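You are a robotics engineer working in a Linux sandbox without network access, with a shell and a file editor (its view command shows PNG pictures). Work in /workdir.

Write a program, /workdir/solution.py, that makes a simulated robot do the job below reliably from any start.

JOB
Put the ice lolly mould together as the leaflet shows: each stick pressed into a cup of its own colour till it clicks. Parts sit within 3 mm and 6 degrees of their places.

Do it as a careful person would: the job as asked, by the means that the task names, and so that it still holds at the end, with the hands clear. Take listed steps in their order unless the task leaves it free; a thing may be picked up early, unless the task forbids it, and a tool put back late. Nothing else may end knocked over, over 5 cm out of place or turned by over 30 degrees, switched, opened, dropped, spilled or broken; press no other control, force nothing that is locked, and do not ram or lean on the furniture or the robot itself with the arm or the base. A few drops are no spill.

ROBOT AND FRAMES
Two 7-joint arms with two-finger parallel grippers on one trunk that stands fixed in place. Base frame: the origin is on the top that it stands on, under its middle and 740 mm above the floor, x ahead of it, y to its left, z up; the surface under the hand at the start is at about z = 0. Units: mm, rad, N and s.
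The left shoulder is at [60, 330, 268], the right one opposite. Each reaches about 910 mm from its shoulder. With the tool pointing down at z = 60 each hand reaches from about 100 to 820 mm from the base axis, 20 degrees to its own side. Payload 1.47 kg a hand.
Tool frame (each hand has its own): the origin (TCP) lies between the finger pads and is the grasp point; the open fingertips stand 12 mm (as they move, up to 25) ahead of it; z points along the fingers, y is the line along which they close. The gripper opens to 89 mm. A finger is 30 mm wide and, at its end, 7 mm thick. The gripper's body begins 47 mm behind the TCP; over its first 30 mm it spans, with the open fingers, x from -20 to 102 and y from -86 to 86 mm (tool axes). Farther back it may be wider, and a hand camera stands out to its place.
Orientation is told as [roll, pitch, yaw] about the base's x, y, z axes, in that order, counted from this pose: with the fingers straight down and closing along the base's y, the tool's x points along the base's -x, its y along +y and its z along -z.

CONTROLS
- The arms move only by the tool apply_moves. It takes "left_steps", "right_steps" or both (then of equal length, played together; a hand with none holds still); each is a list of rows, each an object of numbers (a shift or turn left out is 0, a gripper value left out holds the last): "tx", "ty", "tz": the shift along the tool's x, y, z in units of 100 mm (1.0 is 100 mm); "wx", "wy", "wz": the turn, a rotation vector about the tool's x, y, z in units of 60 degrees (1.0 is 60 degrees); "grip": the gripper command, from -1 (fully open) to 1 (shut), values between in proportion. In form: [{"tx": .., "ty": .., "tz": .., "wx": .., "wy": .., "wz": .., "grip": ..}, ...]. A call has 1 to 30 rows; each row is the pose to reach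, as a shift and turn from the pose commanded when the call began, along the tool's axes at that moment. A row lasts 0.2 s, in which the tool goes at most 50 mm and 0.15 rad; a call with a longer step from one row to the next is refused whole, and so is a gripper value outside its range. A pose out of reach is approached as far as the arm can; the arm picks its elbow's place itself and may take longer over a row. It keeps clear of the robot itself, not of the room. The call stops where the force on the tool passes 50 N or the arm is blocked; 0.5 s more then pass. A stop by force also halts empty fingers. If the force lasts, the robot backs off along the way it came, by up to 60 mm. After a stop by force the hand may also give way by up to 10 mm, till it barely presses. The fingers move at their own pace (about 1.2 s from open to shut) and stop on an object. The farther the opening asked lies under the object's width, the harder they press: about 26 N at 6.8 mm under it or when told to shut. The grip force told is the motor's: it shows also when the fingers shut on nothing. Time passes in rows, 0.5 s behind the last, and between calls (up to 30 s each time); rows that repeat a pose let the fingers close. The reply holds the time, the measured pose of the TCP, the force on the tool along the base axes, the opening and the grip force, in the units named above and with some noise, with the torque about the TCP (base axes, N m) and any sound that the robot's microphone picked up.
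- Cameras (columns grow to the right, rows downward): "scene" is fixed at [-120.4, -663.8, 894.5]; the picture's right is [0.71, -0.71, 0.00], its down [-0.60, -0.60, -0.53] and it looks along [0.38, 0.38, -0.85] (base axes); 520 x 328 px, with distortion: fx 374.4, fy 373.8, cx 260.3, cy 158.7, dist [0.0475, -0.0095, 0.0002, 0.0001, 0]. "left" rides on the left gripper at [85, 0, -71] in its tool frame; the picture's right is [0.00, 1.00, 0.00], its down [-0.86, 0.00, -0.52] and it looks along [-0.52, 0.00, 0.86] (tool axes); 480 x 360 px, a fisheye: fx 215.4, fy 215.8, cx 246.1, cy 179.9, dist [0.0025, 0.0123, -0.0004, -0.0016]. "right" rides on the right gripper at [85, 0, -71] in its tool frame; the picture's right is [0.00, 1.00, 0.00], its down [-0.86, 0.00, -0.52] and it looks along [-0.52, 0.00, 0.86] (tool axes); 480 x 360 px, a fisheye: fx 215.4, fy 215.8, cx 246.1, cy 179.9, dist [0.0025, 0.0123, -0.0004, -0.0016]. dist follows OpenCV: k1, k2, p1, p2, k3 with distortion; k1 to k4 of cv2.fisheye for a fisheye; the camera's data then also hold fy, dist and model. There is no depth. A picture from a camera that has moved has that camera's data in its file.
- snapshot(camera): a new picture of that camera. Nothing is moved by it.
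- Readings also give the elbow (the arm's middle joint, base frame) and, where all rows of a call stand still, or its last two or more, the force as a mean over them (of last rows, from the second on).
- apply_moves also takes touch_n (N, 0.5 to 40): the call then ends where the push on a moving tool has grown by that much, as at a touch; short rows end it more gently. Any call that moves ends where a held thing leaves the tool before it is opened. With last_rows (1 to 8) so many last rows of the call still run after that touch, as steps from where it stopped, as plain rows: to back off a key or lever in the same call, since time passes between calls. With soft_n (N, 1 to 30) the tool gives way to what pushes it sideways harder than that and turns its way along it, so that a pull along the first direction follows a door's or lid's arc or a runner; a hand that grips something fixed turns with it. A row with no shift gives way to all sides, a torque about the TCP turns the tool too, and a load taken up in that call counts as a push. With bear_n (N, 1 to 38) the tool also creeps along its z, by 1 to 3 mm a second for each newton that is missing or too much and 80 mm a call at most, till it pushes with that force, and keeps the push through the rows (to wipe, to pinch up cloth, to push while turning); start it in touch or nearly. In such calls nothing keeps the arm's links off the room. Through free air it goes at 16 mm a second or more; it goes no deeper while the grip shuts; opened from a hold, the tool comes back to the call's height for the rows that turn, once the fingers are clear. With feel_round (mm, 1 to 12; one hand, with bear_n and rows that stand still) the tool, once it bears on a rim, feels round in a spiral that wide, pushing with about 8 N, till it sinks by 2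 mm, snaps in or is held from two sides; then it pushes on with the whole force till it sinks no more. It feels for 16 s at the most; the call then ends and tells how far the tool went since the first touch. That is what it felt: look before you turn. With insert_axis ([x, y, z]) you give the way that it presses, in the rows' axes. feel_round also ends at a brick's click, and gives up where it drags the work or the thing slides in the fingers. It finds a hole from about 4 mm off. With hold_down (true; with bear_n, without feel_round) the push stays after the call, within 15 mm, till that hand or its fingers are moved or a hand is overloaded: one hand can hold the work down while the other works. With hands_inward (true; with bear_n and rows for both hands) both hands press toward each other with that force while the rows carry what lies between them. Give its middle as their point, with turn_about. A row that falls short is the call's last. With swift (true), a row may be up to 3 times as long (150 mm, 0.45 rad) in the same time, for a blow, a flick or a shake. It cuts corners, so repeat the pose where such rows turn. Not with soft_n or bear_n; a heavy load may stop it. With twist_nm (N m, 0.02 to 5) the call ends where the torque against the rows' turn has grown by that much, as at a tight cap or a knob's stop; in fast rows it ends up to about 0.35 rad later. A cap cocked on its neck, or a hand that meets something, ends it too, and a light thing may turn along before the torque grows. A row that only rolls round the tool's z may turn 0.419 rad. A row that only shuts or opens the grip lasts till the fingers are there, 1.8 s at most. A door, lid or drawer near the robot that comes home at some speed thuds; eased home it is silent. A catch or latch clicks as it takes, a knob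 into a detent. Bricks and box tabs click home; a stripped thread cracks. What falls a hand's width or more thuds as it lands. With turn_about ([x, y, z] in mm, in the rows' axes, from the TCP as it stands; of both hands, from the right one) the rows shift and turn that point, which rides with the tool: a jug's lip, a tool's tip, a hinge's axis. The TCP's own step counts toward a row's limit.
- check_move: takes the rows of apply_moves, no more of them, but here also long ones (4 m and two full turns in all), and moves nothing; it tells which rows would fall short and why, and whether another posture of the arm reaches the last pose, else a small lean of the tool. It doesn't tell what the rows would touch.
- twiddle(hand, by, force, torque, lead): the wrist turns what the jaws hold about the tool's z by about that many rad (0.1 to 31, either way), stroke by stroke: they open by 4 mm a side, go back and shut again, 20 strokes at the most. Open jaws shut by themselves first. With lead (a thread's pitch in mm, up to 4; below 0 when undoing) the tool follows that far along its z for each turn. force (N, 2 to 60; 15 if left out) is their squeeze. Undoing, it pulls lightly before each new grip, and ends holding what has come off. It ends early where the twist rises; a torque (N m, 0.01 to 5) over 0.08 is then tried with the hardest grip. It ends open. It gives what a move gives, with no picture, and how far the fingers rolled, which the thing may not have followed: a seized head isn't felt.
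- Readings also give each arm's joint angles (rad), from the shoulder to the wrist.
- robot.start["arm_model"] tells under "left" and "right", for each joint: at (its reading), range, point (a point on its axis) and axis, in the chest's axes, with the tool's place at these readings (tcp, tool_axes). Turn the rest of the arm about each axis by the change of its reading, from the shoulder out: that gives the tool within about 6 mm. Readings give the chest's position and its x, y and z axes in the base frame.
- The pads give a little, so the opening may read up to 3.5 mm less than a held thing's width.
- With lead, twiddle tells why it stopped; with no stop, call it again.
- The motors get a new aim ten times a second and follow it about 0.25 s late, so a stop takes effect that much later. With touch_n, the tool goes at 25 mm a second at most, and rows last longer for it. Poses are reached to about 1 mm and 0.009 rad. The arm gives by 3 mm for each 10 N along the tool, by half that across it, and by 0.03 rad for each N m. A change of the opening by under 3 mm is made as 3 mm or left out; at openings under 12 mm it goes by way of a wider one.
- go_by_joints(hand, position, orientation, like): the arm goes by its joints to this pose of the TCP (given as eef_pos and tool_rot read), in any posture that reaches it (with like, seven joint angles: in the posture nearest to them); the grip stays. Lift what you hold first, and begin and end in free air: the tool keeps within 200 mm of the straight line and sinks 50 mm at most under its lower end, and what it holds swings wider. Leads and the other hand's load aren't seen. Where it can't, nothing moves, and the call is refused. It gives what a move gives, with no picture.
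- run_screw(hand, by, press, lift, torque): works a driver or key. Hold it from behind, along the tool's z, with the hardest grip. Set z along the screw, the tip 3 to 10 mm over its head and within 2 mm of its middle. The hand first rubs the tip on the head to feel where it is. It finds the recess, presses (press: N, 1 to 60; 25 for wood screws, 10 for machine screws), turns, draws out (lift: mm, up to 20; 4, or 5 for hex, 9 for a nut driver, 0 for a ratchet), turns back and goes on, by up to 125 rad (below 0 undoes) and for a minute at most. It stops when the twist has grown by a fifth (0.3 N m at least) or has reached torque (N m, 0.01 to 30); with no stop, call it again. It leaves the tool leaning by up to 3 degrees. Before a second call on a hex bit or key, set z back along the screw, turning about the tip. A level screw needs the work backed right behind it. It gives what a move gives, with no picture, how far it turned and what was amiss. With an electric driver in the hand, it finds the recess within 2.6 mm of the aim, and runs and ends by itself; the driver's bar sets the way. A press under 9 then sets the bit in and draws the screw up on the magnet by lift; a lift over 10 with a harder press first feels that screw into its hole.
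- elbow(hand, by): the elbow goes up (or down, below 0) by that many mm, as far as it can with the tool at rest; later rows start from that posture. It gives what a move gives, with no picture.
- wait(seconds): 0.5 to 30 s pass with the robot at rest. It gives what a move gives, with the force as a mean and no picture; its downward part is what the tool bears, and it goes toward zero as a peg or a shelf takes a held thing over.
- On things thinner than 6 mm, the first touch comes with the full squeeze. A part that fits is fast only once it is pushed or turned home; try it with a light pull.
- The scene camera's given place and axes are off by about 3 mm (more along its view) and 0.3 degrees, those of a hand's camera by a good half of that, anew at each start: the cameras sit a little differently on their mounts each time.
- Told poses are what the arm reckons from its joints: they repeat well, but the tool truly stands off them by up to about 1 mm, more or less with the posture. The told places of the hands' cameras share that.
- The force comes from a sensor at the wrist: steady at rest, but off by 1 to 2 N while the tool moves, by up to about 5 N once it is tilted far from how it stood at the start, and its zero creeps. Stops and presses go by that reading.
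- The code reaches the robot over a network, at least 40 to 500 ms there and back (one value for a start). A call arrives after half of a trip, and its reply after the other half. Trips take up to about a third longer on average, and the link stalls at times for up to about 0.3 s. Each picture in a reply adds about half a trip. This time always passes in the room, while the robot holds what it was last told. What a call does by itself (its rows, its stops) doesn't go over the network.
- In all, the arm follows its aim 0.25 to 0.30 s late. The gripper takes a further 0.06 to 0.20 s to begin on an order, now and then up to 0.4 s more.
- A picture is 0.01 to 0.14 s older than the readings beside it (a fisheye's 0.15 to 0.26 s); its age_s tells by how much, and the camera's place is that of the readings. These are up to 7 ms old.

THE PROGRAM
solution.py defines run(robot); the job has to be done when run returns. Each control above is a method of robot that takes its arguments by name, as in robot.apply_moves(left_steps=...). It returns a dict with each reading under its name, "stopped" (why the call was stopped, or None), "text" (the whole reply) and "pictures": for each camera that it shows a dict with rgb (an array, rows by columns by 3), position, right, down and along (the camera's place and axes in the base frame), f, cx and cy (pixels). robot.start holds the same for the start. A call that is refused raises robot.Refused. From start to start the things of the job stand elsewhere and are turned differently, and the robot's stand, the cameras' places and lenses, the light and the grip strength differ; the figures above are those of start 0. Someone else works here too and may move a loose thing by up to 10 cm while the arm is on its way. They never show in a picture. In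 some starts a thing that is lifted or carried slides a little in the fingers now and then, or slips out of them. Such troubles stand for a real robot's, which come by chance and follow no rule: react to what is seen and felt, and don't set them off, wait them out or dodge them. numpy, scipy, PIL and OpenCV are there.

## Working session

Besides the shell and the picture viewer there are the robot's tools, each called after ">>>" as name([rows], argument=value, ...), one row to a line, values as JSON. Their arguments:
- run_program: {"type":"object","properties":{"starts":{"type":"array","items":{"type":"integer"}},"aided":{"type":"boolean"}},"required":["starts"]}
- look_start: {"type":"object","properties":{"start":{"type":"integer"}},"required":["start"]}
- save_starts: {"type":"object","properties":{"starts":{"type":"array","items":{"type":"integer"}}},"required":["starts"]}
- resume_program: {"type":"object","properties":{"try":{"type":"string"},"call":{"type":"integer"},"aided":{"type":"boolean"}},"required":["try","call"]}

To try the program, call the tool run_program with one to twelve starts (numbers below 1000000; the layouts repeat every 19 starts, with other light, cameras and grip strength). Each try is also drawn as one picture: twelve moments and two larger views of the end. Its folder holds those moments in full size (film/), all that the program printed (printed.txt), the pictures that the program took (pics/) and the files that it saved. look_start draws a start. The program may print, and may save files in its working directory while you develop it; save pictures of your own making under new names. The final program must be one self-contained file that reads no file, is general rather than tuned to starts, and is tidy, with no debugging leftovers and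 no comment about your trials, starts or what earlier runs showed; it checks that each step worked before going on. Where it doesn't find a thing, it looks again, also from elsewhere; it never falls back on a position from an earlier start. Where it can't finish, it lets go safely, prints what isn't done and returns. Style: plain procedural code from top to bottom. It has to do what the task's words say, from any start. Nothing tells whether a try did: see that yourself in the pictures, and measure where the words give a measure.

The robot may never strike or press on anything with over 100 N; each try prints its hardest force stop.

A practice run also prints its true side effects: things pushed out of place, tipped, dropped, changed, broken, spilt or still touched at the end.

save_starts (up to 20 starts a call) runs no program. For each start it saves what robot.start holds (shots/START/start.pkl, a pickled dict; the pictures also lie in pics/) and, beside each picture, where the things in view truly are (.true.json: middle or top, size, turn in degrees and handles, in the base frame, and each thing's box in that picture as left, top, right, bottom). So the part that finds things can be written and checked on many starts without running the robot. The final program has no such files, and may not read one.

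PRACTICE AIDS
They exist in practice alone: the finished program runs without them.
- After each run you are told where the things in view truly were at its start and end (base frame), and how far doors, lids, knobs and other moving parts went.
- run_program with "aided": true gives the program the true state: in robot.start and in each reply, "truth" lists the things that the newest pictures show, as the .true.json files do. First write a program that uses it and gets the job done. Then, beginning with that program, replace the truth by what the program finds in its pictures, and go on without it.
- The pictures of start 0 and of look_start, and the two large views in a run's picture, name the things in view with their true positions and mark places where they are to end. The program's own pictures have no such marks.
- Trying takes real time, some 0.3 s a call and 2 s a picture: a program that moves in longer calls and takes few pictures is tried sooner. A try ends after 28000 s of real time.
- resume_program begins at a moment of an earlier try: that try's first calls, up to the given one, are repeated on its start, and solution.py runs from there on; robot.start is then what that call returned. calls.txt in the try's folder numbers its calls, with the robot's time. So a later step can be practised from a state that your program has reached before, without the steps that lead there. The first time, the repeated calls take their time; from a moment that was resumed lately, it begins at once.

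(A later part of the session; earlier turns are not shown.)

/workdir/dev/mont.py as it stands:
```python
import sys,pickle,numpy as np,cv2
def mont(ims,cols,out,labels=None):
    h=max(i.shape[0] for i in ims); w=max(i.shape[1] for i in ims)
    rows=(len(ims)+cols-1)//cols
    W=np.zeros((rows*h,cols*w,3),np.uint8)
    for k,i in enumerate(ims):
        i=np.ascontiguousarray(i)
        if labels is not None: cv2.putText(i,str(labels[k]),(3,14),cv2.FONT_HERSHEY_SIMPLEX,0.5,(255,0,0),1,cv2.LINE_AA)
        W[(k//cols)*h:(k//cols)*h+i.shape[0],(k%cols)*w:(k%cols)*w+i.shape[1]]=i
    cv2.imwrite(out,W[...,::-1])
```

```bash
cd /workdir; cat dev/wrap.py dev/lg.py dev/lib.py dev/ed.py dev/t16.py
```

```text
# ======== development logging only ========
import pickle as _pk, time as _tm, traceback as _tb
_L = dict(f=None, depth=0, truth=None, snaps=[], job=None, states=[], calls=0)
def _log(*a):
    job = _L['job']
    _L['f'].write(f"{job['reply']['time'] if job else 0:6.1f} c{_L['calls']:<4d}" + '  ' * _L['depth'] + ' '.join(str(x) for x in a) + '\n'); _L['f'].flush()
def _v(v, n=1): return np.round(np.asarray(v, float), n).tolist()
def _p(part):
    pose = part['pose']; c = middle(part); tilt = np.degrees(np.arccos(np.clip(pose[2, 2], -1, 1))); yaw = np.degrees(np.arctan2(pose[1, 0], pose[0, 0]))
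    s = f"{COLOURS[part['colour']][:2]}-{part['kind']}{_v(c, 0)} t{tilt:.0f} y{yaw:.0f} sup{part.get('support', 0):.2f} sc{part.get('score', 0):.0f}"
    ts = [t for t in _L['truth'] or [] if t['name'] == f"{COLOURS[part['colour']]} lolly {part['kind']}"]
    if ts:
        t = min(ts, key=lambda t: np.linalg.norm(c - t['centre']))
        s += f" ERR{_v(c - t['centre'])} dt{tilt - t['tilt']:.0f} dy{(yaw - t['yaw'] + 90) % 180 - 90:.0f}"
    return s
def _g(g): a = g['pose']; return f"w{g['width']} z{_v(a[:3, 2], 2)} tip{_v(a[:3, 3] + tip_reach(g['width']) * a[:3, 2])}"
def _fx(job, name):
    if name not in job['fixtures']: return 'none'
    p = job['fixtures'][name]; yaw = np.degrees(np.arctan2(p[1, 0], p[0, 0])); s = f"{_v(p[:2, 3])} y{yaw:.1f}"
    ts = [t for t in _L['truth'] or [] if t['name'] == {'rack': 'lolly rack', 'stand': 'lolly stick board'}.get(name)]
    return s + (f" ERR{_v(p[:2, 3] - ts[0]['centre'][:2])} {(yaw - ts[0]['yaw'] + 90) % 180 - 90:.1f}" if ts else '')
def _wrap(name, before=None, after=None):
    f = globals().get(name)
    if f is None: return
    def g(*a, **k):
        _L['job'] = a[0]
        if before: _log(name, before(*a, **k)); _L['depth'] += 1
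        r = f(*a, **k)
        if before: _L['depth'] -= 1
        t = after(r, *a, **k) if after else None
        if t is not None: _log(name, '->', t)
        return r
    globals()[name] = g
def _state(job):
    import copy
    _L['states'].append(dict(calls=_L['calls'], snaps=len(_L['snaps']), job=copy.deepcopy({k: v for k, v in job.items() if k not in ('robot', 'grasps', 'trunk', 'reply')}), reply={k: v for k, v in job['reply'].items() if k not in ('pictures', 'text', 'truth')}))
    return f"S{len(_L['states']) - 1}"
def _held(job):
    h = job['held']
    if not h: return 'NOTHING HELD'
    return h['hand'] + ' ' + _p(dict(h['part'], pose=tool(job, h['hand']) @ inverse(h['grasp']['pose']), support=_L.get('sup', 0), score=_L.get('edges', 0))) + ' ' + _g(h['grasp']) + f" gap {gap(job, h['hand'])} P{len(_L['snaps']) - 1}"
_judge = judge_part
def judge_part(part, views, fixtures):
    r = _judge(part, views, fixtures)
    if not fixtures and r['edges'] > _L.get('edges', 0): _L['sup'], _L['edges'] = r['support'], r['edges']
    return r
_wrap('fill', lambda job, kind, hole: f"{kind} {hole} {COLOURS[job['plan'][hole]]} {_state(job)}", lambda r, *a: str(r).upper() if r != 'seated' else r)
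_wrap('survey', lambda job: job['surveys'], lambda r, job: f"rack {_fx(job, 'rack')} stand {_fx(job, 'stand')} leaflet {_fx(job, 'leaflet')} plan {job['plan']} loose {len(job['loose'])} unsure {[(c, _v(s[:2], 0)) for c, s in job['unsure']]} mounts {[_v(m[:3, 3]) for m in job['mounts'].values()]}")
_wrap('look_closely', None, lambda r, job, hand, p: f"{hand} {_v(p, 0)} views {len(r)} P{len(_L['snaps']) - 1} loose {len(job['loose'])} " + ' | '.join(_p(q) for q in job['loose'] if np.linalg.norm((middle(q) - p)[:2]) < 45) + ' ' + _state(job))
_wrap('pick_up', lambda job, way, views: f"{way['hand']} cost {way['cost']:.1f} {_g(way['grasp'])} spare {way['spare']} skew {np.degrees(angle_between(way['aim'], way['grasp']['pose'])):.0f}", lambda r, *a: None if r == 'held' else r.upper())
_wrap('close_on', None, lambda r, job, hand, goal, grasp, spare: f"{r} gap {gap(job, hand)} off {_v((inverse(goal) @ tool(job, hand))[:3, 3])}")
_see = see_held
def see_held(job, views, **k):
    _L['sup'] = _L['edges'] = 0
    if job['held']: _state(job)
    r = _see(job, views, **k); _log('see_held ->', _held(job), f"S{len(_L['states']) - 1}"); return r
_wrap('hand_over', lambda job, takers: _g(takers[0][1]) + ' ' + _state(job), lambda r, *a: None if r else 'FAILED')
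_wrap('seat_held', None, lambda r, *a: None if r == 'seated' else r.upper())
for _n in ('lower_cup', 'press_stick'): _wrap(_n, None, lambda r, job, goal, *a: f"{r} off {_v(tool(job, job['held']['hand'])[:3, 3] - goal[:3, 3])} F {job['reply'][job['held']['hand'] + '_ft_force']} rack {_fx(job, 'rack')}")
_wrap('check_seats', None, lambda r, job, views: f"{len(job['done'])} P{len(_L['snaps']) - 1} {_state(job)}")
_wrap('travel', None, lambda r, job, hand, goal, *a, **k: None if r else f"FAILED {hand} {_v(goal[:3, 3], 0)} z{_v(goal[:3, 2], 2)}")
_wrap('follow_fixture', None, lambda r, job, name, views, *a: None if r else f"LOST {name}")
_wrap('put_down', lambda job: 'PUT DOWN', lambda r, job: r)
def _moved(truth):
    for t in truth or []:
        if 'centre' in t and not t['name'].endswith(('cup', 'stick')):
            old = _L.setdefault('where', {}).get(t['name']); _L['where'][t['name']] = t
            if old and np.linalg.norm(np.array(old['centre']) - t['centre']) > 5: _log('TRUTH MOVED', t['name'], old['centre'], old.get('yaw'), '->', t['centre'], t.get('yaw'))
class _Robot:
    def __init__(self, robot): self.r = robot; self.start = robot.start; self.Refused = robot.Refused
    def __getattr__(self, name):
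        def call(**k):
            _L['calls'] += 1
            try: r = getattr(self.r, name)(**k)
            except self.r.Refused as e:
                _log('REFUSED', name, str(e)[:200]); raise
            if name == 'snapshot':
                job = _L['job']; h = k['camera']; _moved(r.get('truth')); _L['truth'] = r.get('truth')
                if h != 'scene':
                    pic = dict(r['pictures'][h]); pic['rgb'] = cv2.imencode('.png', pic['rgb'])[1]
                    _L['snaps'].append(dict(pic=pic, hand=h, tool=tool(job, h), gap=gap(job, h), truth=r.get('truth'), calls=_L['calls']))
            elif name == 'check_move':
                if 'every row is in reach' not in r: _log('check:', r['text'][:230].replace('\n', ' '))
            else:
                hs = [h for h in HANDS if h + '_steps' in k or k.get('hand') == h]
                if name == 'go_by_joints': _log('go_by_joints', hs, _v(k['position'], 0), 'like', _v(k.get('like', [])), 'q', _v(r[hs[0] + '_joint angles']))
                if r.get('stopped') or 'heard' in r: _log('stop:' if r.get('stopped') else 'sound:', str(r.get('stopped'))[:70], r.get('heard', ''), [(r[h + '_eef_pos'], r[h + '_ft_force']) for h in hs])
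            return r
        return call
_run = run
def run(robot):
    _L['f'] = open('log.txt', 'w'); t0 = _tm.process_time(); t1 = _tm.time()
    try: _run(_Robot(robot))
    except Exception: _log(_tb.format_exc()); print('EXCEPTION')
    _log('END cpu %.0f real %.0f' % (_tm.process_time() - t0, _tm.time() - t1), 'done', len(_L['job']['done']))
    _pk.dump(dict(snaps=_L['snaps'], states=_L['states']), open('rec.pkl', 'wb'))
import sys,glob,re
for pat in sys.argv[1:]:
  for d in sorted(glob.glob(f'/workdir/runs/{pat}*')):
    try: L=open(d+'/log.txt').read().split('\n')
    except Exception: continue
    print('==',d.split('/')[-1],L[-2] if len(L)>1 else '','| handovers',sum('hand_over w' in l for l in L),'joints',sum('go_by_joints [' in l for l in L))
    for l in L[:-2]:
        if 'check:' in l: continue
        if re.search(r'FAILED|MOVED|MISSED|BLOCKED|DROPPED|STUCK|LOST|NOT FOUND|OUT OF|PUT DOWN|REFUSED|False|NOTHING|Traceback|Error|File ',l) or ('stop:' in l and 'changed by' not in l): print('  ',re.sub(r' +',' ',l)[:170])
import pickle,glob,time,sys
exec(''.join(open(f).read() for f in sorted(glob.glob('/workdir/src/[a-d]_*.py'))))
def load(run): return pickle.load(open((glob.glob(f'/workdir/runs/{run}/log.pkl')+glob.glob(f'/workdir/runs/{run}*/log.pkl'))[0],'rb'))
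def tool_of(st,h):
    T=np.eye(4); T[:3,:3]=Rotation.from_euler('xyz',st[h+'_tool_rot']).as_matrix(); T=T@DOWN; T[:3,3]=st[h+'_eef_pos']; return T
def views_of(L):
    out=[]
    for l in L:
        v=make_view(l['pic'],tool_of(l['state'],l['cam']),l['state'][l['cam']+'_finger_gap'],np.eye(4)); v['tag']=l['tag']; v['cam']=l['cam']; v['rgb']=l['pic']['rgb']; out.append(v)
    return out
def truth_of(L):
    T={}
    for l in L:
        for t in l['truth']:
            if 'centre' in t: T[(t['name'],tuple(t['centre']))]=t
    return list(T.values())
def yaw_of(p): return np.degrees(np.arctan2(p[1,0],p[0,0]))
def w180(a): return (a+90)%180-90
def draw(view,parts,fix={},s=2):
    im=cv2.resize(view['rgb'],None,fx=s,fy=s,interpolation=cv2.INTER_CUBIC)
    def dots(P,c):
        for u,v in (project(view,P)+.5)*s-.5:
            if 0<=u<im.shape[1]-1 and 0<=v<im.shape[0]-1: im[int(round(v)),int(round(u))]=c
    for p in parts:
        try: dots(part_outline(view,p)[0],(0,255,255))
        except Exception as e: pass
    for n,e in (('rack',RACK_EDGES),('stand',STAND_EDGES)):
        if n in fix: dots(fixture_outline(view,fix[n],e)[0],(255,0,0))
    return im
from mont import mont
def rec(run):
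    r=pickle.load(open(glob.glob(f'/workdir/runs/{run}/rec.pkl')[0],'rb'))
    for s in r['snaps']: s['pic']['rgb']=cv2.imdecode(s['pic']['rgb'],1)
    return r
def vw(r,i,mounts=None):
    s=r['snaps'][i]; mounts=mounts or r['states'][-1]['job']['mounts']
    v=make_view(s['pic'],s['tool'],s['gap'],mounts[s['hand']]); v['rgb']=s['pic']['rgb']; return v
def zoom(view,c,parts=(),size=130,px=450,fix={}):
    c=np.array(c,float); ax,P=window(view,c,px,size/px)
    view=dict(view); im=np.ascontiguousarray(sample(view,'rgb',P)); fr=sample(view,'marks',P)[...,3]
    im[(cv2.dilate(fr,np.ones((3,3)))>0.02)&(fr<=0.02)]=(255,0,0)
    for p in parts:
        pts,n=part_outline(view,p); o,tr=find_edges(view,pts,n,2.5,p['colour'])
        for q,t in zip(flatten(view,c,ax,pts)*px/size+px/2,tr): cv2.circle(im,(int(q[0]),int(q[1])),1,(0,255,255) if t>.5 else (255,0,255),-1)
    return im[::-1,::-1]
_G={}
def jobof(r,i):
    st=r['states'][i]
    if not _G:
        class R: start=pickle.load(open('/workdir/shots/0/start.pkl','rb'))
        _G.update(new_job(R))
    job=dict(_G,shunned={h:[] for h in HANDS}); job.update(st['job']); job['fixtures']=dict(job['fixtures']); job['reply']=st['reply']
    if job['held']: job['held']=dict(job['held'])
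    return job
def heldpart(job):
    h=job['held']; return dict(h['part'],pose=tool(job,h['hand'])@inverse(h['grasp']['pose']))
def edit(p):
    global s,path
    path='/workdir/'+p; s=open(path).read()
def rep(a,b):
    global s
    assert s.count(a)==1,(s.count(a),a)
    s=s.replace(a,b); open(path,'w').write(s)
def cut(a,b,new):
    global s
    assert s.count(a)==1,(s.count(a),a)
    i=s.index(a); j=s.index(b,i) if b else len(s); s=s[:i]+new+s[j:]; open(path,'w').write(s)
from lib import *
def terr(p,T):
    ts=[t for t in T if t['name']==f"{COLOURS[p['colour']]} lolly {p['kind']}"]; t=min(ts,key=lambda t:np.linalg.norm(middle(p)-t['centre']))
    return (middle(p)-t['centre']).round(1), round(np.degrees(np.arccos(np.clip(p['pose'][2,2],-1,1)))-t['tilt'])
def gs(g): a=g['pose']; return f"w{g['width']} z{a[:3,2].round(2)} p{(a[:3,3]+tip_reach(g['width'])*a[:3,2]).round()}"
if __name__=='__main__':
  r=rec('008_start1'); V=[vw(r,i) for i in range(6)]
  print('stand',[(p[:2,3].round(1),round(s,2)) for p,s in [find_fixture(STAND_EDGES,V,area_round(np.mean([v['eye'] for v in V],0),330))]], 'clutter',len(find_clutter(V,WORK_AREA)))
  for run in ('008_start1','008_start2'):
    r=rec(run)
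    for i,st in enumerate(r['states']):
        j=jobof(r,i); P=st['snaps']-1
        if j['held'] and r['snaps'][P]['calls']==st['calls']:
            h=heldpart(j); T=r['snaps'][P]['truth']
            if np.linalg.norm((middle(h)-j['fixtures']['rack'][:3,3])[:2])<90 and middle(h)[2]<150:
                v=vw(r,P); old=j['fixtures']['rack']; riders=[dict(p,pose=inverse(old)@p['pose']) for p in seated(j)]
                e0=terr(h,T); see_held(j,[v]); h=heldpart(j); vs=without([v],[h])
                tr=[t for t in T if 'rack' in t['name']][0]
                pose,sup=fit_fixture(old,RACK_EDGES,vs,(4,3,2,2),riders)
                bad=[fit_fixture(old@shift(*d),RACK_EDGES,vs,(4,3,2,2),riders)[1] for d in ((15,0),(0,15),(62,0))]
                j['fixtures']['rack']=shift(50,-60)@old@turn(Z,0.3); t0=time.time(); ok=follow_fixture(j,'rack',vs)
                print(i,h['kind'],*e0,'->',*terr(heldpart(j),T),'rack',(pose[:2,3]-tr['centre'][:2]).round(1),'%.2f'%sup,np.round(bad,2),ok,(j['fixtures']['rack'][:2,3]-tr['centre'][:2]).round(),'%.1f'%(time.time()-t0))
```

```bash
cd /workdir; sed -n 20,330p runs/012_start7/log.txt | cut -c1-230 | sed 's/  */ /g' | head -210
```

```text
 137.1 c81 TRUTH MOVED lolly rack [248.0, -238.0, 30.0] -3.0 -> [250.0, -256.0, 30.0] 3.0
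 139.4 c84 look_closely -> left [383.0, -66.0, 36.0] views 2 P18 loose 11 or-cup[382.0, -65.0, 34.0] t3 y145 sup0.74 sc1699 ERR[-1.5, 0.6, -4.2] dt3 dy1 S6
 139.4 c84 pick_up left cost 1.5 w24 z[0.0, 0.0, -1.0] tip[-6.0, 0.0, 61.0] spare 22 skew 0
 153.5 c91 close_on -> True gap 24.1 off [0.0, -0.1, 0.3]
 156.4 c94 see_held -> left or-cup[382.0, -66.0, 125.0] t2 y145 sup0.84 sc36 ERR[-0.1, 0.4, -1.9] dt1 dy-0 w24 z[0.04, 0.0, -1.0] tip[-6.2, -0.1, 60.1] gap 24.1 P20 S7
 159.8 c97 see_held -> left or-cup[247.0, -222.0, 116.0] t0 y-178 sup0.72 sc36 ERR[-0.8, 0.8, -2.0] dt-1 dy-0 w24 z[0.04, 0.0, -1.0] tip[-6.2, -0.1, 60.1] gap 24.1 P21 S8
 164.3 c100 stop: stopped in row 6 (left hand): the force on the tool changed by as much [([255.8, -223.9, 90.5], [0.3, -0.2, 0.6])]
 166.5 c100 lower_cup -> True off [0.4, -0.6, -2.4] F [0.3, -0.2, 0.6] rack [249.7, -255.8] y2.5 ERR[-0.3, 0.2] -0.5
 171.0 c103 fill -> seated
 171.0 c103 fill cup 2 purple S9
 178.7 c109 look_closely -> left [245.0, -31.0, 45.0] views 2 P23 loose 10 pu-cup[246.0, -30.0, 44.0] t3 y95 sup0.93 sc899 ERR[1.0, 0.5, -2.2] dt3 dy-0 S10
 178.7 c109 pick_up left cost 0.3 w24 z[0.0, 0.0, -1.0] tip[0.0, 0.0, 61.0] spare 22 skew 0
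 189.2 c115 close_on -> True gap 24.1 off [0.1, 0.2, -0.8]
 192.1 c118 see_held -> left pu-cup[246.0, -32.0, 135.0] t2 y94 sup0.88 sc47 ERR[-0.3, -0.7, 0.4] dt2 dy-1 w24 z[0.01, -0.01, -1.0] tip[0.5, 0.1, 60.6] gap 24.1 P25 S11
 197.8 c121 see_held -> left pu-cup[311.0, -222.0, 115.0] t0 y3 sup0.66 sc35 ERR[-0.0, -0.7, -0.5] dt-1 dy-0 w24 z[0.01, -0.01, -1.0] tip[0.5, 0.1, 60.6] gap 24.1 P26 S12
 202.2 c124 stop: stopped in row 6 (left hand): the force on the tool changed by as much [([309.4, -221.3, 93.9], [0.3, -0.2, 0.4])]
 204.2 c124 lower_cup -> True off [-0.6, -0.2, 0.5] F [0.3, -0.2, 0.4] rack [249.2, -255.9] y2.4 ERR[-0.8, 0.1] -0.6
 208.6 c127 fill -> seated
 208.6 c127 fill cup 3 purple S13
 223.1 c135 look_closely -> right [314.0, 119.0, 46.0] views 2 P28 loose 9 pu-cup[314.0, 119.0, 46.0] t2 y94 sup0.85 sc1076 ERR[-0.3, -0.1, -0.2] dt2 dy-1 S14
 223.1 c135 pick_up right cost 4.5 w24 z[0.0, 0.0, -1.0] tip[0.0, 0.0, 61.0] spare 22 skew 0
 233.8 c141 close_on -> True gap 24.1 off [-0.1, -0.6, 0.7]
 236.9 c144 see_held -> right pu-cup[314.0, 119.0, 136.0] t1 y94 sup0.92 sc47 ERR[-0.3, 0.2, -0.2] dt0 dy0 w24 z[-0.01, -0.01, -1.0] tip[-0.3, 0.1, 60.3] gap 24.1 P30 S15
 236.9 c145 check: right hand would fall short: row 8 (row 8: the arm would meet the robot's body; short by 51.0 mm and 0.0 rad; another posture of the arm reaches the last pose)
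 236.9 c146 check: right hand would fall short: row 11, 12, 13, 14, 15 (row 11: the arm would meet the robot's body; short by 24.0 mm and 0.262 rad; another posture of the arm reaches the last pose)
 239.1 c148 REFUSED go_by_joints it found no way there; nothing moved
 240.2 c150 REFUSED go_by_joints it found no way there; nothing moved
 240.2 c150 travel -> FAILED right [189.0, -290.0, 163.0] z[-0.01, -0.01, -1.0]
 240.2 c151 see_held -> right pu-cup[314.0, 119.0, 252.0] t1 y94 sup0.91 sc44 ERR[0.2, -0.0, 0.4] dt0 dy0 w24 z[-0.01, -0.01, -1.0] tip[-0.3, 0.1, 60.3] gap 24.1 P31 S16
 240.2 c151 seat_held -> OUT OF REACH
 240.2 c151 hand_over w41 z[0.0, 1.0, -0.0] tip[0.0, 8.0, 31.0] S17
 240.2 c153 stop: stopped in row 7 (right hand): the held thing left the tool; the comma thud [([307.0, 80.6, 276.9], [0.1, 0.1, -0.1])]
 244.6 c153 travel -> FAILED right [300.0, 35.0, 249.0] z[0.0, 0.71, -0.71]
 244.6 c154 see_held -> NOTHING HELD S18
 244.6 c154 hand_over -> FAILED
 244.6 c154 fill -> DROPPED
 244.6 c154 survey 1
 272.1 c176 check_seats -> 3 P38 S19
 272.1 c176 survey -> rack [249.8, -255.7] y2.3 ERR[-0.2, 0.3] -0.7 stand [292.0, -467.8] y82.1 ERR[-0.0, 0.2] 0.1 leaflet [438.0, -244.0] y-90.0 plan [1, 0, 2, 2, 0, 1] loose 10 unsure [] mounts [[-0.3, 2.2, -2.1], [0.6, -0.1, 1.
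 272.1 c176 fill cup 4 orange S20
 288.0 c182 look_closely -> right [206.0, 34.0, 43.0] views 2 P40 loose 10 or-cup[206.0, 34.0, 43.0] t1 y76 sup0.64 sc1256 ERR[-0.7, 0.1, -2.7] dt1 dy-0 S21
 288.0 c182 pick_up right cost 2.2 w24 z[0.0, 0.0, -1.0] tip[0.0, 0.0, 61.0] spare 22 skew 0
 299.1 c188 close_on -> True gap 24.1 off [0.7, -0.1, 0.1]
 302.2 c191 see_held -> right or-cup[207.0, 35.0, 135.0] t1 y76 sup0.91 sc47 ERR[0.0, 0.4, 0.5] dt1 dy-0 w24 z[0.0, -0.0, -1.0] tip[-0.1, 0.0, 59.8] gap 24.1 P42 S22
 302.2 c192 check: right hand would fall short: row 6, 8 (row 6: the arm would meet the robot's body; short by 22.0 mm and 0.122 rad; another posture of the arm reaches the last pose)
 302.2 c193 check: right hand would fall short: row 11, 12, 13, 14 (row 11: joint 3, 7 at its end (1 is at the shoulder); short by 6.0 mm and 0.105 rad; another posture of the arm reaches the last pose)
 304.2 c195 REFUSED go_by_joints it found no way there; nothing moved
 305.4 c197 REFUSED go_by_joints it found no way there; nothing moved
 306.6 c199 REFUSED go_by_joints it found no way there; nothing moved
 306.6 c199 travel -> FAILED right [251.0, -288.0, 163.0] z[-0.0, -0.0, -1.0]
 306.6 c200 see_held -> right or-cup[208.0, 34.0, 253.0] t1 y76 sup0.95 sc48 ERR[0.5, 0.4, -0.3] dt1 dy-0 w24 z[0.0, -0.0, -1.0] tip[-0.1, 0.0, 59.8] gap 24.1 P43 S23
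 306.6 c200 seat_held -> OUT OF REACH
 306.6 c201 check: right hand would fall short: row 6 (row 6: the arm would meet the robot's body; short by 35.0 mm and 0.0 rad; another posture of the arm reaches the last pose)
 306.6 c202 check: right hand would fall short: row 11, 12, 13, 14, 15 (row 11: joint 2, 7 at its end (1 is at the shoulder); short by 16.0 mm and 0.227 rad; another posture of the arm reaches the last pose)
 308.6 c204 REFUSED go_by_joints it found no way there; nothing moved
 309.8 c206 REFUSED go_by_joints it found no way there; nothing moved
 311.0 c208 REFUSED go_by_joints it found no way there; nothing moved
 311.0 c208 travel -> FAILED right [251.0, -288.0, 163.0] z[0.0, 0.0, -1.0]
 311.0 c209 see_held -> right or-cup[208.0, 35.0, 253.0] t1 y76 sup0.96 sc48 ERR[0.1, 0.4, -0.6] dt1 dy-0 w24 z[0.0, -0.0, -1.0] tip[-0.1, 0.0, 59.8] gap 24.1 P44 S24
 311.0 c209 seat_held -> OUT OF REACH
 311.0 c209 hand_over w41 z[0.0, 1.0, -0.0] tip[0.0, 8.0, 31.0] S25
 311.0 c211 stop: stopped in row 4 (right hand): the held thing left the tool; the comma thud [([220.8, 34.4, 292.3], [-0.4, -0.4, -0.1])]
 316.0 c211 travel -> FAILED right [300.0, 36.0, 249.0] z[-0.0, 0.71, -0.71]
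 316.0 c212 see_held -> NOTHING HELD S26
 316.0 c212 hand_over -> FAILED
 316.0 c212 fill -> DROPPED
 316.0 c212 survey 2
 344.3 c234 check_seats -> 3 P51 S27
 344.3 c234 survey -> rack [249.7, -256.1] y2.5 ERR[-0.3, -0.1] -0.5 stand [291.6, -468.4] y82.3 ERR[-0.4, -0.4] 0.3 leaflet [438.0, -244.0] y-90.0 plan [1, 0, 2, 2, 0, 1] loose 10 unsure [(np.int64(0), [20.0, -30.0])] mounts [[-0
 344.3 c234 fill cup 5 green S28
 362.4 c242 look_closely -> left [314.0, -45.0, 45.0] views 2 P53 loose 10 gr-cup[314.0, -46.0, 45.0] t0 y106 sup0.80 sc1073 ERR[-1.3, -0.9, -0.7] dt0 dy1 S29
 362.4 c242 pick_up left cost 0.4 w24 z[0.0, 0.0, -1.0] tip[0.0, 0.0, 61.0] spare 22 skew 0
 374.5 c248 close_on -> True gap 24.1 off [0.7, 0.6, -0.4]
 377.4 c251 see_held -> left gr-cup[315.0, -46.0, 136.0] t1 y106 sup0.89 sc46 ERR[0.5, -1.0, 1.1] dt0 dy0 w24 z[0.01, 0.0, -1.0] tip[-1.2, 0.1, 60.3] gap 24.1 P55 S30
 382.1 c254 see_held -> left gr-cup[312.0, -284.0, 115.0] t0 y-178 sup0.87 sc38 ERR[1.2, -0.0, 1.1] dt-1 dy0 w24 z[0.01, 0.0, -1.0] tip[-1.2, 0.1, 60.3] gap 24.1 P56 S31
 386.8 c257 stop: stopped in row 6 (left hand): the force on the tool changed by as much [([315.0, -284.6, 94.2], [0.3, -0.3, 1.1])]
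 388.7 c257 lower_cup -> True off [0.4, 0.0, 1.1] F [0.3, -0.3, 1.1] rack [249.9, -255.6] y2.7 ERR[-0.1, 0.4] -0.3
 392.4 c260 fill -> seated
 392.4 c260 fill cup 3 purple S32
 401.7 c266 look_closely -> left [307.0, 200.0, 19.0] views 2 P58 loose 9 pu-cup[303.0, 200.0, 22.0] t81 y94 sup0.89 sc1771 ERR[0.2, 0.5, -1.5] dt0 dy9 S33
 401.7 c266 fill -> BLOCKED
 401.7 c266 fill cup 4 orange S34
 408.2 c269 check: right hand would fall short: row 6, 7, 8 (row 6: the arm would meet the robot's body; short by 158.0 mm and 0.157 rad; another posture of the arm reaches the last pose)
 408.2 c270 check: right hand would fall short: row 12, 13 (row 12: joint 3, 7 at its end (1 is at the shoulder); short by 5.0 mm and 0.035 rad; another posture of the arm reaches the last pose)
 410.5 c272 go_by_joints ['right'] [26.0, -126.0, 300.0] like [2.2, -1.1, -0.4, 2.9, -0.3, 1.3, -2.4] q [2.2, -1.0, -0.3, 2.6, -0.2, 1.6, -2.4]
 421.6 c278 look_closely -> right [12.0, -148.0, 12.0] views 2 P60 loose 9 or-cup[12.0, -147.0, 14.0] t84 y121 sup0.88 sc2634 ERR[0.0, 1.3, 0.3] dt2 dy-1 S35
 421.6 c278 pick_up right cost 13.4 w41 z[0.0, -1.0, 0.0] tip[0.0, -5.0, 31.0] spare 22 skew 0
 432.8 c284 close_on -> True gap 42.0 off [-0.2, 0.2, 0.7]
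 435.8 c287 see_held -> right or-cup[10.0, -149.0, 101.0] t96 y121 sup0.59 sc42 ERR[-1.6, -0.6, -3.1] dt14 dy-1 w41 z[0.01, -0.97, 0.23] tip[-0.0, -3.1, 34.4] gap 42.0 P62 S36
 435.8 c287 hand_over w24 z[-0.26, 0.0, -0.97] tip[0.0, 0.0, 65.0] S37
 435.8 c288 check: right hand would fall short: row 4, 5, 6, 7, 8, 9 (row 4: the arm would meet the robot's body; short by 43.0 mm and 0.349 rad; another posture of the arm reaches the last pose)
 448.3 c292 check: left hand would fall short: row 5, 6, 7, 8 (row 5: the arm would meet the robot's body; short by 15.0 mm and 0.087 rad; another posture of the arm reaches the last pose)
 457.9 c298 see_held -> right or-cup[245.0, -83.0, 214.0] t29 y-138 sup0.69 sc44 ERR[1.4, -0.7, -1.4] dt5 dy3 w41 z[-0.03, -1.0, 0.09] tip[-0.1, -7.0, 33.4] gap 42.0 P64 S38
 464.2 c302 close_on -> True gap 25.2 off [0.5, -0.0, 0.1]
 470.7 c307 see_held -> left or-cup[245.0, -82.0, 213.0] t29 y-138 sup0.62 sc29 ERR[1.7, -1.2, -0.2] dt4 dy1 w24 z[0.26, 0.0, -0.97] tip[0.0, 0.0, 65.0] gap 24.9 P65 S39
 474.4 c310 see_held -> left or-cup[253.0, -288.0, 117.0] t1 y-178 sup0.70 sc28 ERR[0.6, -1.6, -1.1] dt-3 dy-0 w24 z[0.25, -0.01, -0.97] tip[0.9, 0.6, 64.3] gap 24.9 P66 S40
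 476.0 c312 stop: stopped in row 6 (left hand): the force on the tool changed by as much [([256.2, -289.3, 146.6], [0.5, 0.0, 1.0])]
 477.9 c312 lower_cup -> False off [-0.3, -0.7, 50.2] F [0.5, 0.0, 1.0] rack [249.7, -256.1] y2.5 ERR[-0.3, -0.1] -0.5
 479.2 c314 see_held -> left or-cup[251.0, -288.0, 115.0] t0 y-178 sup0.78 sc31 ERR[0.3, -1.9, -0.7] dt-5 dy-1 w24 z[0.25, -0.01, -0.97] tip[0.9, 0.6, 64.3] gap 24.9 P67 S41
 481.1 c316 stop: stopped in row 7 (left hand): the force on the tool changed by as much [([256.0, -288.9, 146.5], [-0.1, -0.2, 1.1])]
 483.1 c316 lower_cup -> False off [-0.4, -0.2, 50.1] F [-0.1, -0.2, 1.1] rack [249.6, -256.1] y2.5 ERR[-0.4, -0.1] -0.5
 484.4 c318 see_held -> left or-cup[251.0, -288.0, 115.0] t0 y-177 sup0.76 sc31 ERR[1.0, -1.2, -0.7] dt-4 dy-0 w24 z[0.25, -0.01, -0.97] tip[0.9, 0.6, 64.3] gap 24.9 P68 S42
 486.2 c320 stop: stopped in row 7 (left hand): the force on the tool changed by as much [([257.7, -288.8, 146.4], [0.0, -0.3, 1.0])]
 488.2 c320 lower_cup -> False off [-2.1, -0.4, 50.0] F [0.0, -0.3, 1.0] rack [249.6, -256.0] y2.4 ERR[-0.4, 0.0] -0.6
 489.6 c322 see_held -> left or-cup[252.0, -288.0, 116.0] t0 y-178 sup0.76 sc30 ERR[0.4, -2.0, -1.4] dt-4 dy-1 w24 z[0.25, -0.01, -0.97] tip[0.9, 0.6, 64.3] gap 24.9 P69 S43
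 491.1 c324 stop: stopped in row 6 (left hand): the force on the tool changed by as much [([256.5, -287.6, 146.6], [-0.3, -0.1, 1.2])]
 493.1 c324 lower_cup -> False off [0.1, 0.8, 50.2] F [-0.3, -0.1, 1.2] rack [249.6, -255.9] y2.4 ERR[-0.4, 0.1] -0.6
 494.5 c325 seat_held -> STUCK
 494.5 c325 put_down PUT DOWN
 498.1 c328 stop: stopped in row 15 (left hand): the force on the tool changed by as muc [([200.2, -0.2, 98.5], [-1.1, -0.4, 1.2])]
 506.4 c331 put_down -> [200. 0. 0.]
 506.4 c331 fill -> DROPPED
 506.4 c331 survey 3
 530.1 c351 check_seats -> 4 P75 S44
 530.1 c351 survey -> rack [249.8, -256.4] y2.4 ERR[-0.2, -0.4] -0.6 stand [291.8, -468.6] y82.2 ERR[-0.2, -0.6] 0.2 leaflet [438.0, -244.0] y-90.0 plan [1, 0, 2, 2, 0, 1] loose 9 unsure [(np.int64(0), [265.0, -390.0]), (np.int64(
 530.1 c351 fill cup 3 purple S45
 545.6 c359 look_closely -> left [303.0, 198.0, 23.0] views 2 P77 loose 9 pu-cup[303.0, 198.0, 22.0] t82 y103 sup0.89 sc1778 ERR[0.3, -0.8, -0.7] dt1 dy18 S46
 545.6 c359 fill -> BLOCKED
 545.6 c359 fill cup 4 orange S47
 552.4 c362 check: right hand would fall short: row 7, 8 (row 7: the arm would meet the robot's body; short by 6.0 mm and 0.0 rad; another posture of the arm reaches the last pose)
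 552.4 c363 check: right hand would fall short: row 16 (row 16: the arm would meet the robot's body; short by 2.0 mm and 0.227 rad; another posture of the arm reaches the last pose)
 554.9 c365 go_by_joints ['right'] [233.0, -26.0, 300.0] like [1.1, -0.3, -0.0, 2.5, -0.0, 1.0, -2.1] q [1.0, -0.4, 0.0, 2.3, 0.0, 1.3, -2.1]
 564.6 c371 look_closely -> right [156.0, 33.0, 14.0] views 2 P79 loose 9 or-cup[157.0, 33.0, 15.0] t80 y-115 sup0.68 sc997 ERR[0.5, 0.1, 0.6] dt-2 dy0 S48
 564.6 c371 pick_up right cost 11.6 w41 z[0.0, -0.97, -0.26] tip[0.0, -4.8, 29.7] spare 22 skew 0
 564.6 c372 check: right hand would fall short: row 7, 8, 9, 10, 11 (row 7: joint 1, 7 at its end (1 is at the shoulder); short by 5.0 mm and 0.192 rad; another posture of the arm reaches the last pose)
 579.7 c379 close_on -> True gap 41.7 off [0.8, -1.3, 0.1]
 582.6 c382 see_held -> right or-cup[157.0, 34.0, 105.0] t86 y-115 sup0.72 sc29 ERR[0.2, 0.1, 0.9] dt4 dy-0 w41 z[0.0, -0.99, -0.16] tip[-0.0, -6.2, 29.6] gap 41.7 P81 S49
 582.6 c382 hand_over w24 z[0.26, 0.0, -0.97] tip[0.0, 0.0, 65.0] S50
 594.5 c389 see_held -> right or-cup[242.0, -79.0, 210.0] t24 y-138 sup0.69 sc40 ERR[0.1, -1.0, -0.4] dt3 dy1 w41 z[0.02, -0.98, -0.19] tip[0.2, -5.2, 29.2] gap 41.7 P83 S51
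 601.6 c393 close_on -> True gap 24.4 off [0.1, 0.4, -0.1]
 609.0 c398 see_held -> left or-cup[243.0, -78.0, 207.0] t23 y-139 sup0.77 sc30 ERR[1.6, -0.4, -1.8] dt2 dy0 w24 z[0.25, 0.0, -0.97] tip[0.4, 0.3, 67.3] gap 24.4 P84 S52
 612.1 c401 see_held -> left or-cup[251.0, -288.0, 115.0] t0 y-178 sup0.75 sc32 ERR[0.1, -1.0, -2.3] dt-2 dy-1 w24 z[0.25, 0.0, -0.97] tip[0.4, 0.3, 67.3] gap 24.4 P85 S53
 616.6 c404 stop: stopped in row 6 (left hand): the force on the tool changed by as much [([257.6, -288.3, 97.7], [-0.3, -0.8, 1.0])]
 618.9 c404 lower_cup -> True off [0.5, -0.3, -1.7] F [-0.3, -0.8, 1.0] rack [249.8, -256.0] y2.5 ERR[-0.2, -0.0] -0.5
 623.3 c407 fill -> seated
 623.3 c407 fill cup 3 purple S54
 632.9 c413 look_closely -> left [303.0, 198.0, 22.0] views 2 P87 loose 8 pu-cup[303.0, 198.0, 22.0] t82 y102 sup0.89 sc1752 ERR[-0.3, -0.5, -1.2] dt1 dy17 S55
 632.9 c413 fill -> BLOCKED
 632.9 c413 fill cup 3 purple S56
 639.7 c419 look_closely -> left [303.0, 198.0, 22.0] views 2 P89 loose 8 pu-cup[303.0, 199.0, 23.0] t82 y100 sup0.90 sc1759 ERR[-0.1, -0.4, -0.1] dt1 dy15 S57
 639.7 c419 fill -> BLOCKED
 639.7 c419 fill cup 3 purple S58
 646.3 c425 look_closely -> left [303.0, 199.0, 23.0] views 2 P91 loose 8 pu-cup[303.0, 199.0, 22.0] t81 y86 sup0.90 sc1787 ERR[0.3, -0.3, -0.9] dt0 dy1 S59
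 646.3 c425 fill -> BLOCKED
 646.3 c425 fill cup 3 purple S60
 653.1 c431 look_closely -> left [303.0, 199.0, 22.0] views 2 P93 loose 8 pu-cup[303.0, 199.0, 22.0] t81 y95 sup0.88 sc1777 ERR[-0.1, -0.4, -0.8] dt0 dy10 S61
 653.1 c431 fill -> BLOCKED
 653.1 c431 fill cup 3 purple S62
 659.8 c437 look_closely -> left [303.0, 199.0, 22.0] views 2 P95 loose 8 pu-cup[304.0, 199.0, 21.0] t81 y76 sup0.88 sc1782 ERR[0.8, -0.1, -2.0] dt0 dy-9 S63
 659.8 c437 fill -> BLOCKED
 659.8 c437 fill stick 0 green S64
 673.4 c445 look_closely -> right [341.0, -403.0, 54.0] views 2 P97 loose 8 gr-stick[340.0, -402.0, 55.0] t2 y82 sup0.90 sc617 ERR[-0.6, -0.3, -0.3] dt2 dy0 S65
 673.4 c445 pick_up right cost 3.2 w8 z[0.0, 0.0, -1.0] tip[0.0, 0.0, 57.0] spare 22 skew 0
 685.2 c451 close_on -> True gap 8.1 off [-0.7, -0.0, -0.1]
 688.2 c454 see_held -> right gr-stick[341.0, -404.0, 142.0] t1 y82 sup0.76 sc33 ERR[-0.1, -1.8, -1.6] dt1 dy-0 w8 z[0.01, 0.0, -1.0] tip[-0.0, 0.2, 58.0] gap 8.1 P99 S66
 693.3 c457 see_held -> right gr-stick[186.0, -226.0, 138.0] t0 y-178 sup0.55 sc16 ERR[1.4, 0.2, -1.5] dt0 dy-1 w8 z[0.01, 0.0, -1.0] tip[-0.0, 0.2, 58.0] gap 8.1 P100 S67
 697.3 c460 stop: stopped in row 6 (right hand): the force on the tool changed by as muc [([186.7, -226.8, 138.4], [-0.3, -0.8, 1.0])]
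 704.0 c463 press_stick -> False off [2.3, 1.2, 19.2] F [2.3, 0.7, 10.3] rack [249.5, -256.3] y2.5 ERR[-0.5, -0.3] -0.5
 705.4 c465 TRUTH MOVED lolly rack [250.0, -256.0, 30.0] 3.0 -> [244.0, -268.0, 30.0] 4.0
 705.4 c465 see_held -> right gr-stick[186.0, -227.0, 133.0] t0 y-177 sup0.50 sc19 ERR[2.3, 0.5, -2.9] dt-4 dy-1 w8 z[0.01, 0.0, -1.0] tip[-0.0, 0.2, 58.0] gap 8.1 P101 S68
 705.4 c465 seat_held -> MOVED
 713.6 c469 see_held -> right gr-stick[180.0, -240.0, 137.0] t0 y4 sup0.79 sc14 ERR[-2.9, -0.2, -3.0] dt-4 dy-0 w8 z[0.01, 0.0, -1.0] tip[-0.0, 0.2, 58.0] gap 8.1 P102 S69
 717.2 c472 sound: None snap [([179.6, -239.6, 113.8], [-2.2, -0.6, 8.7])]
 720.6 c472 press_stick -> True off [0.3, 0.2, -1.9] F [-2.2, -0.6, 8.7] rack [243.4, -268.1] y3.5 ERR[-0.6, -0.1] -0.5
 725.5 c475 fill -> seated
 725.5 c475 fill stick 1 orange S70
 738.2 c481 look_closely -> right [262.0, -391.0, 55.0] views 2 P104 loose 7 or-stick[262.0, -391.0, 55.0] t0 y82 sup0.84 sc446 ERR[0.4, 0.5, 0.5] dt0 dy0 S71
 738.2 c481 pick_up right cost 3.1 w8 z[0.0, 0.0, -1.0] tip[0.0, 0.0, 57.0] spare 22 skew 0
 750.6 c487 close_on -> True gap 8.1 off [-0.4, 0.2, -0.1]
 754.5 c490 see_held -> right or-stick[262.0, -392.0, 144.0] t1 y82 sup0.77 sc31 ERR[-0.0, -0.0, -0.7] dt1 dy-0 w8 z[0.01, -0.0, -1.0] tip[0.1, 0.1, 57.9] gap 8.1 P106 S72
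 759.0 c493 see_held -> right or-stick[244.0, -236.0, 138.0] t0 y4 sup0.74 sc18 ERR[-0.1, -0.1, -0.4] dt0 dy-0 w8 z[0.01, -0.0, -1.0] tip[0.1, 0.1, 57.9] gap 8.1 P107 S73
 762.7 c496 sound: None snap [([242.8, -235.1, 114.9], [-2.3, -1.7, 12.0])]
 765.6 c496 press_stick -> True off [1.1, 0.5, -0.8] F [-2.3, -1.7, 12.0] rack [243.5, -267.7] y3.3 ERR[-0.5, 0.3] -0.7
 770.5 c499 fill -> seated
 770.5 c499 fill stick 2 purple S74
 781.8 c505 look_closely -> right [331.0, -474.0, 54.0] views 2 P109 loose 6 pu-stick[331.0, -474.0, 55.0] t1 y82 sup0.96 sc792 ERR[-0.7, 0.3, -0.4] dt1 dy0 S75
 781.8 c505 pick_up right cost 1.2 w8 z[0.0, 0.0, -1.0] tip[0.0, 0.0, 57.0] spare 22 skew 0
 793.0 c511 close_on -> True gap 8.1 off [0.0, -0.5, -0.6]
 796.1 c514 see_held -> right pu-stick[331.0, -472.0, 144.0] t1 y82 sup0.67 sc31 ERR[0.3, 1.3, 0.3] dt1 dy0 w8 z[-0.0, 0.0, -1.0] tip[-0.9, 0.0, 58.1] gap 8.1 P111 S76
 801.4 c517 see_held -> right pu-stick[305.0, -233.0, 137.0] t0 y-177 sup0.98 sc18 ERR[-0.7, 0.1, -0.1] dt-1 dy0 w8 z[-0.0, 0.0, -1.0] tip[-0.9, 0.0, 58.1] gap 8.1 P112 S77
 805.0 c520 sound: None snap [([305.3, -231.7, 115.5], [-1.0, -1.9, 12.1])]
 807.9 c520 press_stick -> True off [0.9, 0.2, -0.3] F [-1.0, -1.9, 12.1] rack [243.4, -267.4] y3.1 ERR[-1.6, 0.6] -0.9
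 813.0 c523 fill -> seated
 813.0 c523 fill stick 4 orange S78
 821.5 c529 look_closely -> right [364.0, -565.0, 22.0] views 2 P114 loose 5 or-stick[364.0, -565.0, 22.0] t116 y-10 sup0.90 sc1583 ERR[-0.4, -0.3, -1.8] dt-0 dy0 S79
 821.5 c529 pick_up right cost 12.6 w11 z[0.0, -0.87, 0.5] tip[0.0, -7.8, 25.5] spare 22 skew 0
 833.8 c535 close_on -> True gap 10.9 off [-0.8, -0.5, 0.0]
 836.7 c538 see_held -> right or-stick[364.0, -564.0, 112.0] t116 y-10 sup0.92 sc81 ERR[-0.8, 1.0, -1.5] dt-0 dy-1 w11 z[0.0, -0.87, 0.49] tip[0.2, -7.8, 26.0] gap 10.9 P116 S80
 836.7 c538 hand_over w8 z[-0.26, 0.0, -0.97] tip[-2.6, 0.0, 62.3] S81
 836.7 c539 check: right hand would fall short: row 7, 8, 9, 10, 11 (row 7: the arm would meet the robot's body; short by 27.0 mm and 0.14 rad; another posture of the arm reaches the last pose)
 849.5 c543 check: left hand would fall short: row 1, 2, 3, 4, 5, 6, 7 (row 1: joint 2, 7 at its end (1 is at the shoulder); short by 26.0 mm and 0.227 rad; another posture of the arm reaches the last pose)
 860.0 c549 see_held -> right or-stick[300.0, 58.0, 225.0] t66 y170 sup0.74 sc54 ERR[0.3, 1.0, -0.3] dt-1 dy-1 w11 z[0.02, -0.84, 0.55] tip[-0.1, -8.3, 25.9] gap 10.9 P118 S82
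 866.3 c553 close_on -> True gap 8.1 off [0.1, 0.8, -0.8]
 874.8 c558 see_held -> left or-stick[301.0, 58.0, 225.0] t66 y171 sup0.83 sc22 ERR[0.7, 1.3, 0.5] dt0 dy-0 w8 z[-0.26, 0.0, -0.97] tip[-2.6, 0.0, 62.3] gap 8.1 P119 S83
 874.8 c559 check: left hand would fall short: row 7, 8, 9, 10 (row 7: the arm would meet the other arm; short by 7.0 mm and 0.052 rad; another posture of the arm reaches the last pose)
 874.8 c560 check: left hand would fall short: row 3, 4, 5, 6, 7, 8, 9, 10, 11, 12 (row 3: the arm would meet the robot's body; short by 6.0 mm and 0.052 rad; another posture of the arm reaches the last pose)
 876.7 c562 REFUSED go_by_joints it found no way there; nothing moved
 876.7 c562 travel -> FAILED left [249.0, -299.0, 181.0] z[-0.26, -0.01, -0.97]
 876.7 c563 see_held -> left or-stick[300.0, 59.0, 281.0] t66 y171 sup0.76 sc20 ERR[0.4, 0.6, -0.0] dt-0 dy-0 w8 z[-0.26, 0.0, -0.97] tip[-2.6, 0.0, 62.3] gap 8.1 P120 S84
 876.7 c563 seat_held -> OUT OF REACH
 876.7 c563 hand_over w48 z[0.0, 1.0, -0.0] tip[0.0, 9.0, 51.5] S85
 886.6 c566 check: right hand would fall short: row 2, 3, 4, 5, 6, 7 (row 2: joint 5, 6 at its end (1 is at the shoulder); short by 35.0 mm and 0.157 rad; another posture of the arm reaches the last pose)
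 897.1 c572 see_held -> left or-stick[248.0, -81.0, 210.0] t29 y41 sup0.70 sc47 ERR[-0.5, 0.2, 0.8] dt-0 dy-0 w8 z[-0.25, -0.0, -0.97] tip[-3.9, -0.3, 62.9] gap 8.1 P122 S86
 903.9 c576 close_on -> True gap 47.9 off [-0.1, 0.2, -0.2]
 910.9 c581 see_held -> right or-stick[248.0, -81.0, 210.0] t29 y41 sup0.88 sc77 ERR[-0.2, 0.3, 0.9] dt-0 dy-0 w48 z[0.0, 1.0, -0.0] tip[0.0, 9.0, 51.5] gap 47.9 P123 S87
 910.9 c581 hand_over w8 z[0.26, 0.0, -0.97] tip[2.6, 0.0, 62.3] S88
 916.6 c584 check: left hand would fall short: row 7, 8 (row 7: joint 1, 7 at its end (1 is at the shoulder); short by 70.0 mm and 0.367 rad; another posture of the arm reaches the last pose)
 925.7 c590 see_held -> right or-stick[246.0, -81.0, 209.0] t28 y40 sup0.62 sc50 ERR[-0.5, 0.4, 0.7] dt-1 dy-1 w48 z[-0.01, 1.0, -0.01] tip[-0.4, 8.7, 51.5] gap 47.9 P125 S89
 931.8 c594 close_on -> True gap 8.1 off [-0.5, 0.0, -0.3]
 935.0 c597 check: right hand would fall short: row 5, 6 (row 5: joint 5, 7 at its end (1 is at the shoulder); short by 82.0 mm and 0.175 rad; another posture of the arm reaches the last pose)
```

```bash
cd /workdir; sed -n 230,330p runs/012_start7/log.txt | cut -c1-200 | sed 's/  */ /g' | grep -v "check:" | head -40; python dev/lg.py 012_start2 012_start10 012_start16
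```

```text
 936.4 c600 go_by_joints ['right'] [410.0, -640.0, 300.0] like [-0.7, -0.0, 0.0, 1.9, 0.0, 1.3, -0.2] q [-0.6, -0.0, -0.1, 1.9, -0.0, 1.3, -0.2]
 943.2 c603 see_held -> left or-stick[246.0, -81.0, 208.0] t28 y41 sup0.80 sc36 ERR[-0.6, 0.3, -0.4] dt-1 dy-0 w8 z[-0.26, -0.0, -0.97] tip[-2.8, -0.1, 63.8] gap 8.1 P126 S90
 946.2 c606 see_held -> left or-stick[246.0, -299.0, 137.0] t1 y4 sup0.75 sc30 ERR[0.4, -0.2, -0.3] dt-0 dy1 w8 z[-0.27, 0.01, -0.96] tip[-3.1, -0.7, 65.0] gap 8.1 P127 S91
 950.2 c609 sound: None snap [([250.9, -298.6, 120.0], [-0.6, 0.8, 7.3])]
 953.1 c609 press_stick -> True off [0.6, -0.1, -1.9] F [-0.6, 0.8, 7.3] rack [244.9, -265.9] y3.5 ERR[-0.1, 2.1] -0.5
 958.1 c612 fill -> seated
 958.1 c612 fill stick 5 green S92
 973.2 c620 look_closely -> right [199.0, -551.0, 23.0] views 2 P129 loose 4 gr-stick[200.0, -551.0, 22.0] t116 y-141 sup0.86 sc1577 ERR[-0.1, 0.2, -1.6] dt1 dy0 S93
 973.2 c620 pick_up right cost 12.4 w48 z[0.0, -0.87, 0.5] tip[0.0, -0.5, 58.7] spare 14 skew 0
 985.4 c626 close_on -> True gap 47.9 off [0.2, -0.7, 0.3]
 988.3 c629 see_held -> right gr-stick[200.0, -551.0, 113.0] t116 y-141 sup0.91 sc48 ERR[-0.1, 0.3, -1.1] dt1 dy-0 w48 z[-0.01, -0.87, 0.49] tip[-0.0, -1.1, 57.9] gap 47.9 P131 S94
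 988.3 c629 hand_over w8 z[0.0, 0.0, -1.0] tip[0.0, 0.0, 57.0] S95
1001.1 c636 see_held -> right gr-stick[298.0, 53.0, 215.0] t39 y-179 sup0.69 sc43 ERR[0.4, 1.0, 0.5] dt0 dy-0 w48 z[-0.01, -0.87, 0.49] tip[0.3, -1.1, 58.5] gap 47.9 P133 S96
1007.2 c640 close_on -> True gap 8.1 off [-0.1, 0.5, -0.3]
1014.3 c645 see_held -> left gr-stick[299.0, 53.0, 215.0] t39 y-180 sup0.86 sc33 ERR[0.6, 0.9, 1.1] dt0 dy-1 w8 z[0.0, 0.0, -1.0] tip[0.0, 0.0, 57.0] gap 8.1 P134 S97
1018.0 c648 see_held -> left gr-stick[306.0, -295.0, 138.0] t5 y-176 sup0.74 sc18 ERR[-0.9, -0.6, 0.1] dt5 dy-0 w8 z[-0.07, -0.01, -1.0] tip[0.7, 0.3, 58.2] gap 8.1 P135 S98
1025.1 c652 sound: None snap [([307.3, -297.7, 114.6], [-1.7, 7.8, 27.7])]
1027.1 c652 press_stick -> True off [1.8, -2.2, -1.3] F [-1.7, 7.8, 27.7] rack [244.2, -266.6] y3.3 ERR[-0.8, 0.4] -0.7
1031.8 c655 fill -> seated
1037.1 c657 END cpu 150 real 1920 done 10
== 012_start2  966.0 c571 END cpu 123 real 1762 done 12 | handovers 6 joints 3
    559.8 c334 press_stick -> False off [0.7, 0.9, 16.1] F [-0.1, 0.1, -0.3] rack [287.8, -186.6] y-172.2 ERR[-0.2, -0.6] -0.2
    646.6 c381 stop: stopped in row 5 (right hand): the held thing left the tool; the comma [([280.4, -523.9, 106.2], [0.2, 0.2, 0.0])]
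    649.6 c383 see_held -> NOTHING HELD S53
    649.6 c383 pick_up -> DROPPED
    649.6 c383 fill -> DROPPED
    826.9 c492 stop: stopped in row 5 (left hand): the held thing left the tool; the comman thud [([294.7, 14.4, 238.3], [0.6, 0.1, 0.0])]
    829.0 c492 travel -> FAILED left [285.0, -155.0, 177.0] z[-0.0, -0.0, -1.0]
    829.0 c493 see_held -> NOTHING HELD S68
    829.0 c493 seat_held -> OUT OF REACH
    829.0 c493 fill -> DROPPED
== 012_start10  687.9 c414 END cpu 98 real 1229 done 12 | handovers 3 joints 0
    627.2 c375 stop: stopped in row 3 (left hand): the held thing left the tool; the comman [([301.0, 111.9, 267.6], [-1.3, 1.0, -0.3])]
    628.3 c375 close_on -> False gap 29.7 off [0.2, -0.6, -44.3]
    629.6 c376 hand_over -> FAILED
== 012_start16  753.9 c482 END cpu 108 real 1374 done 12 | handovers 3 joints 4
    561.9 c357 put_down PUT DOWN
    582.4 c365 fill -> DROPPED
```

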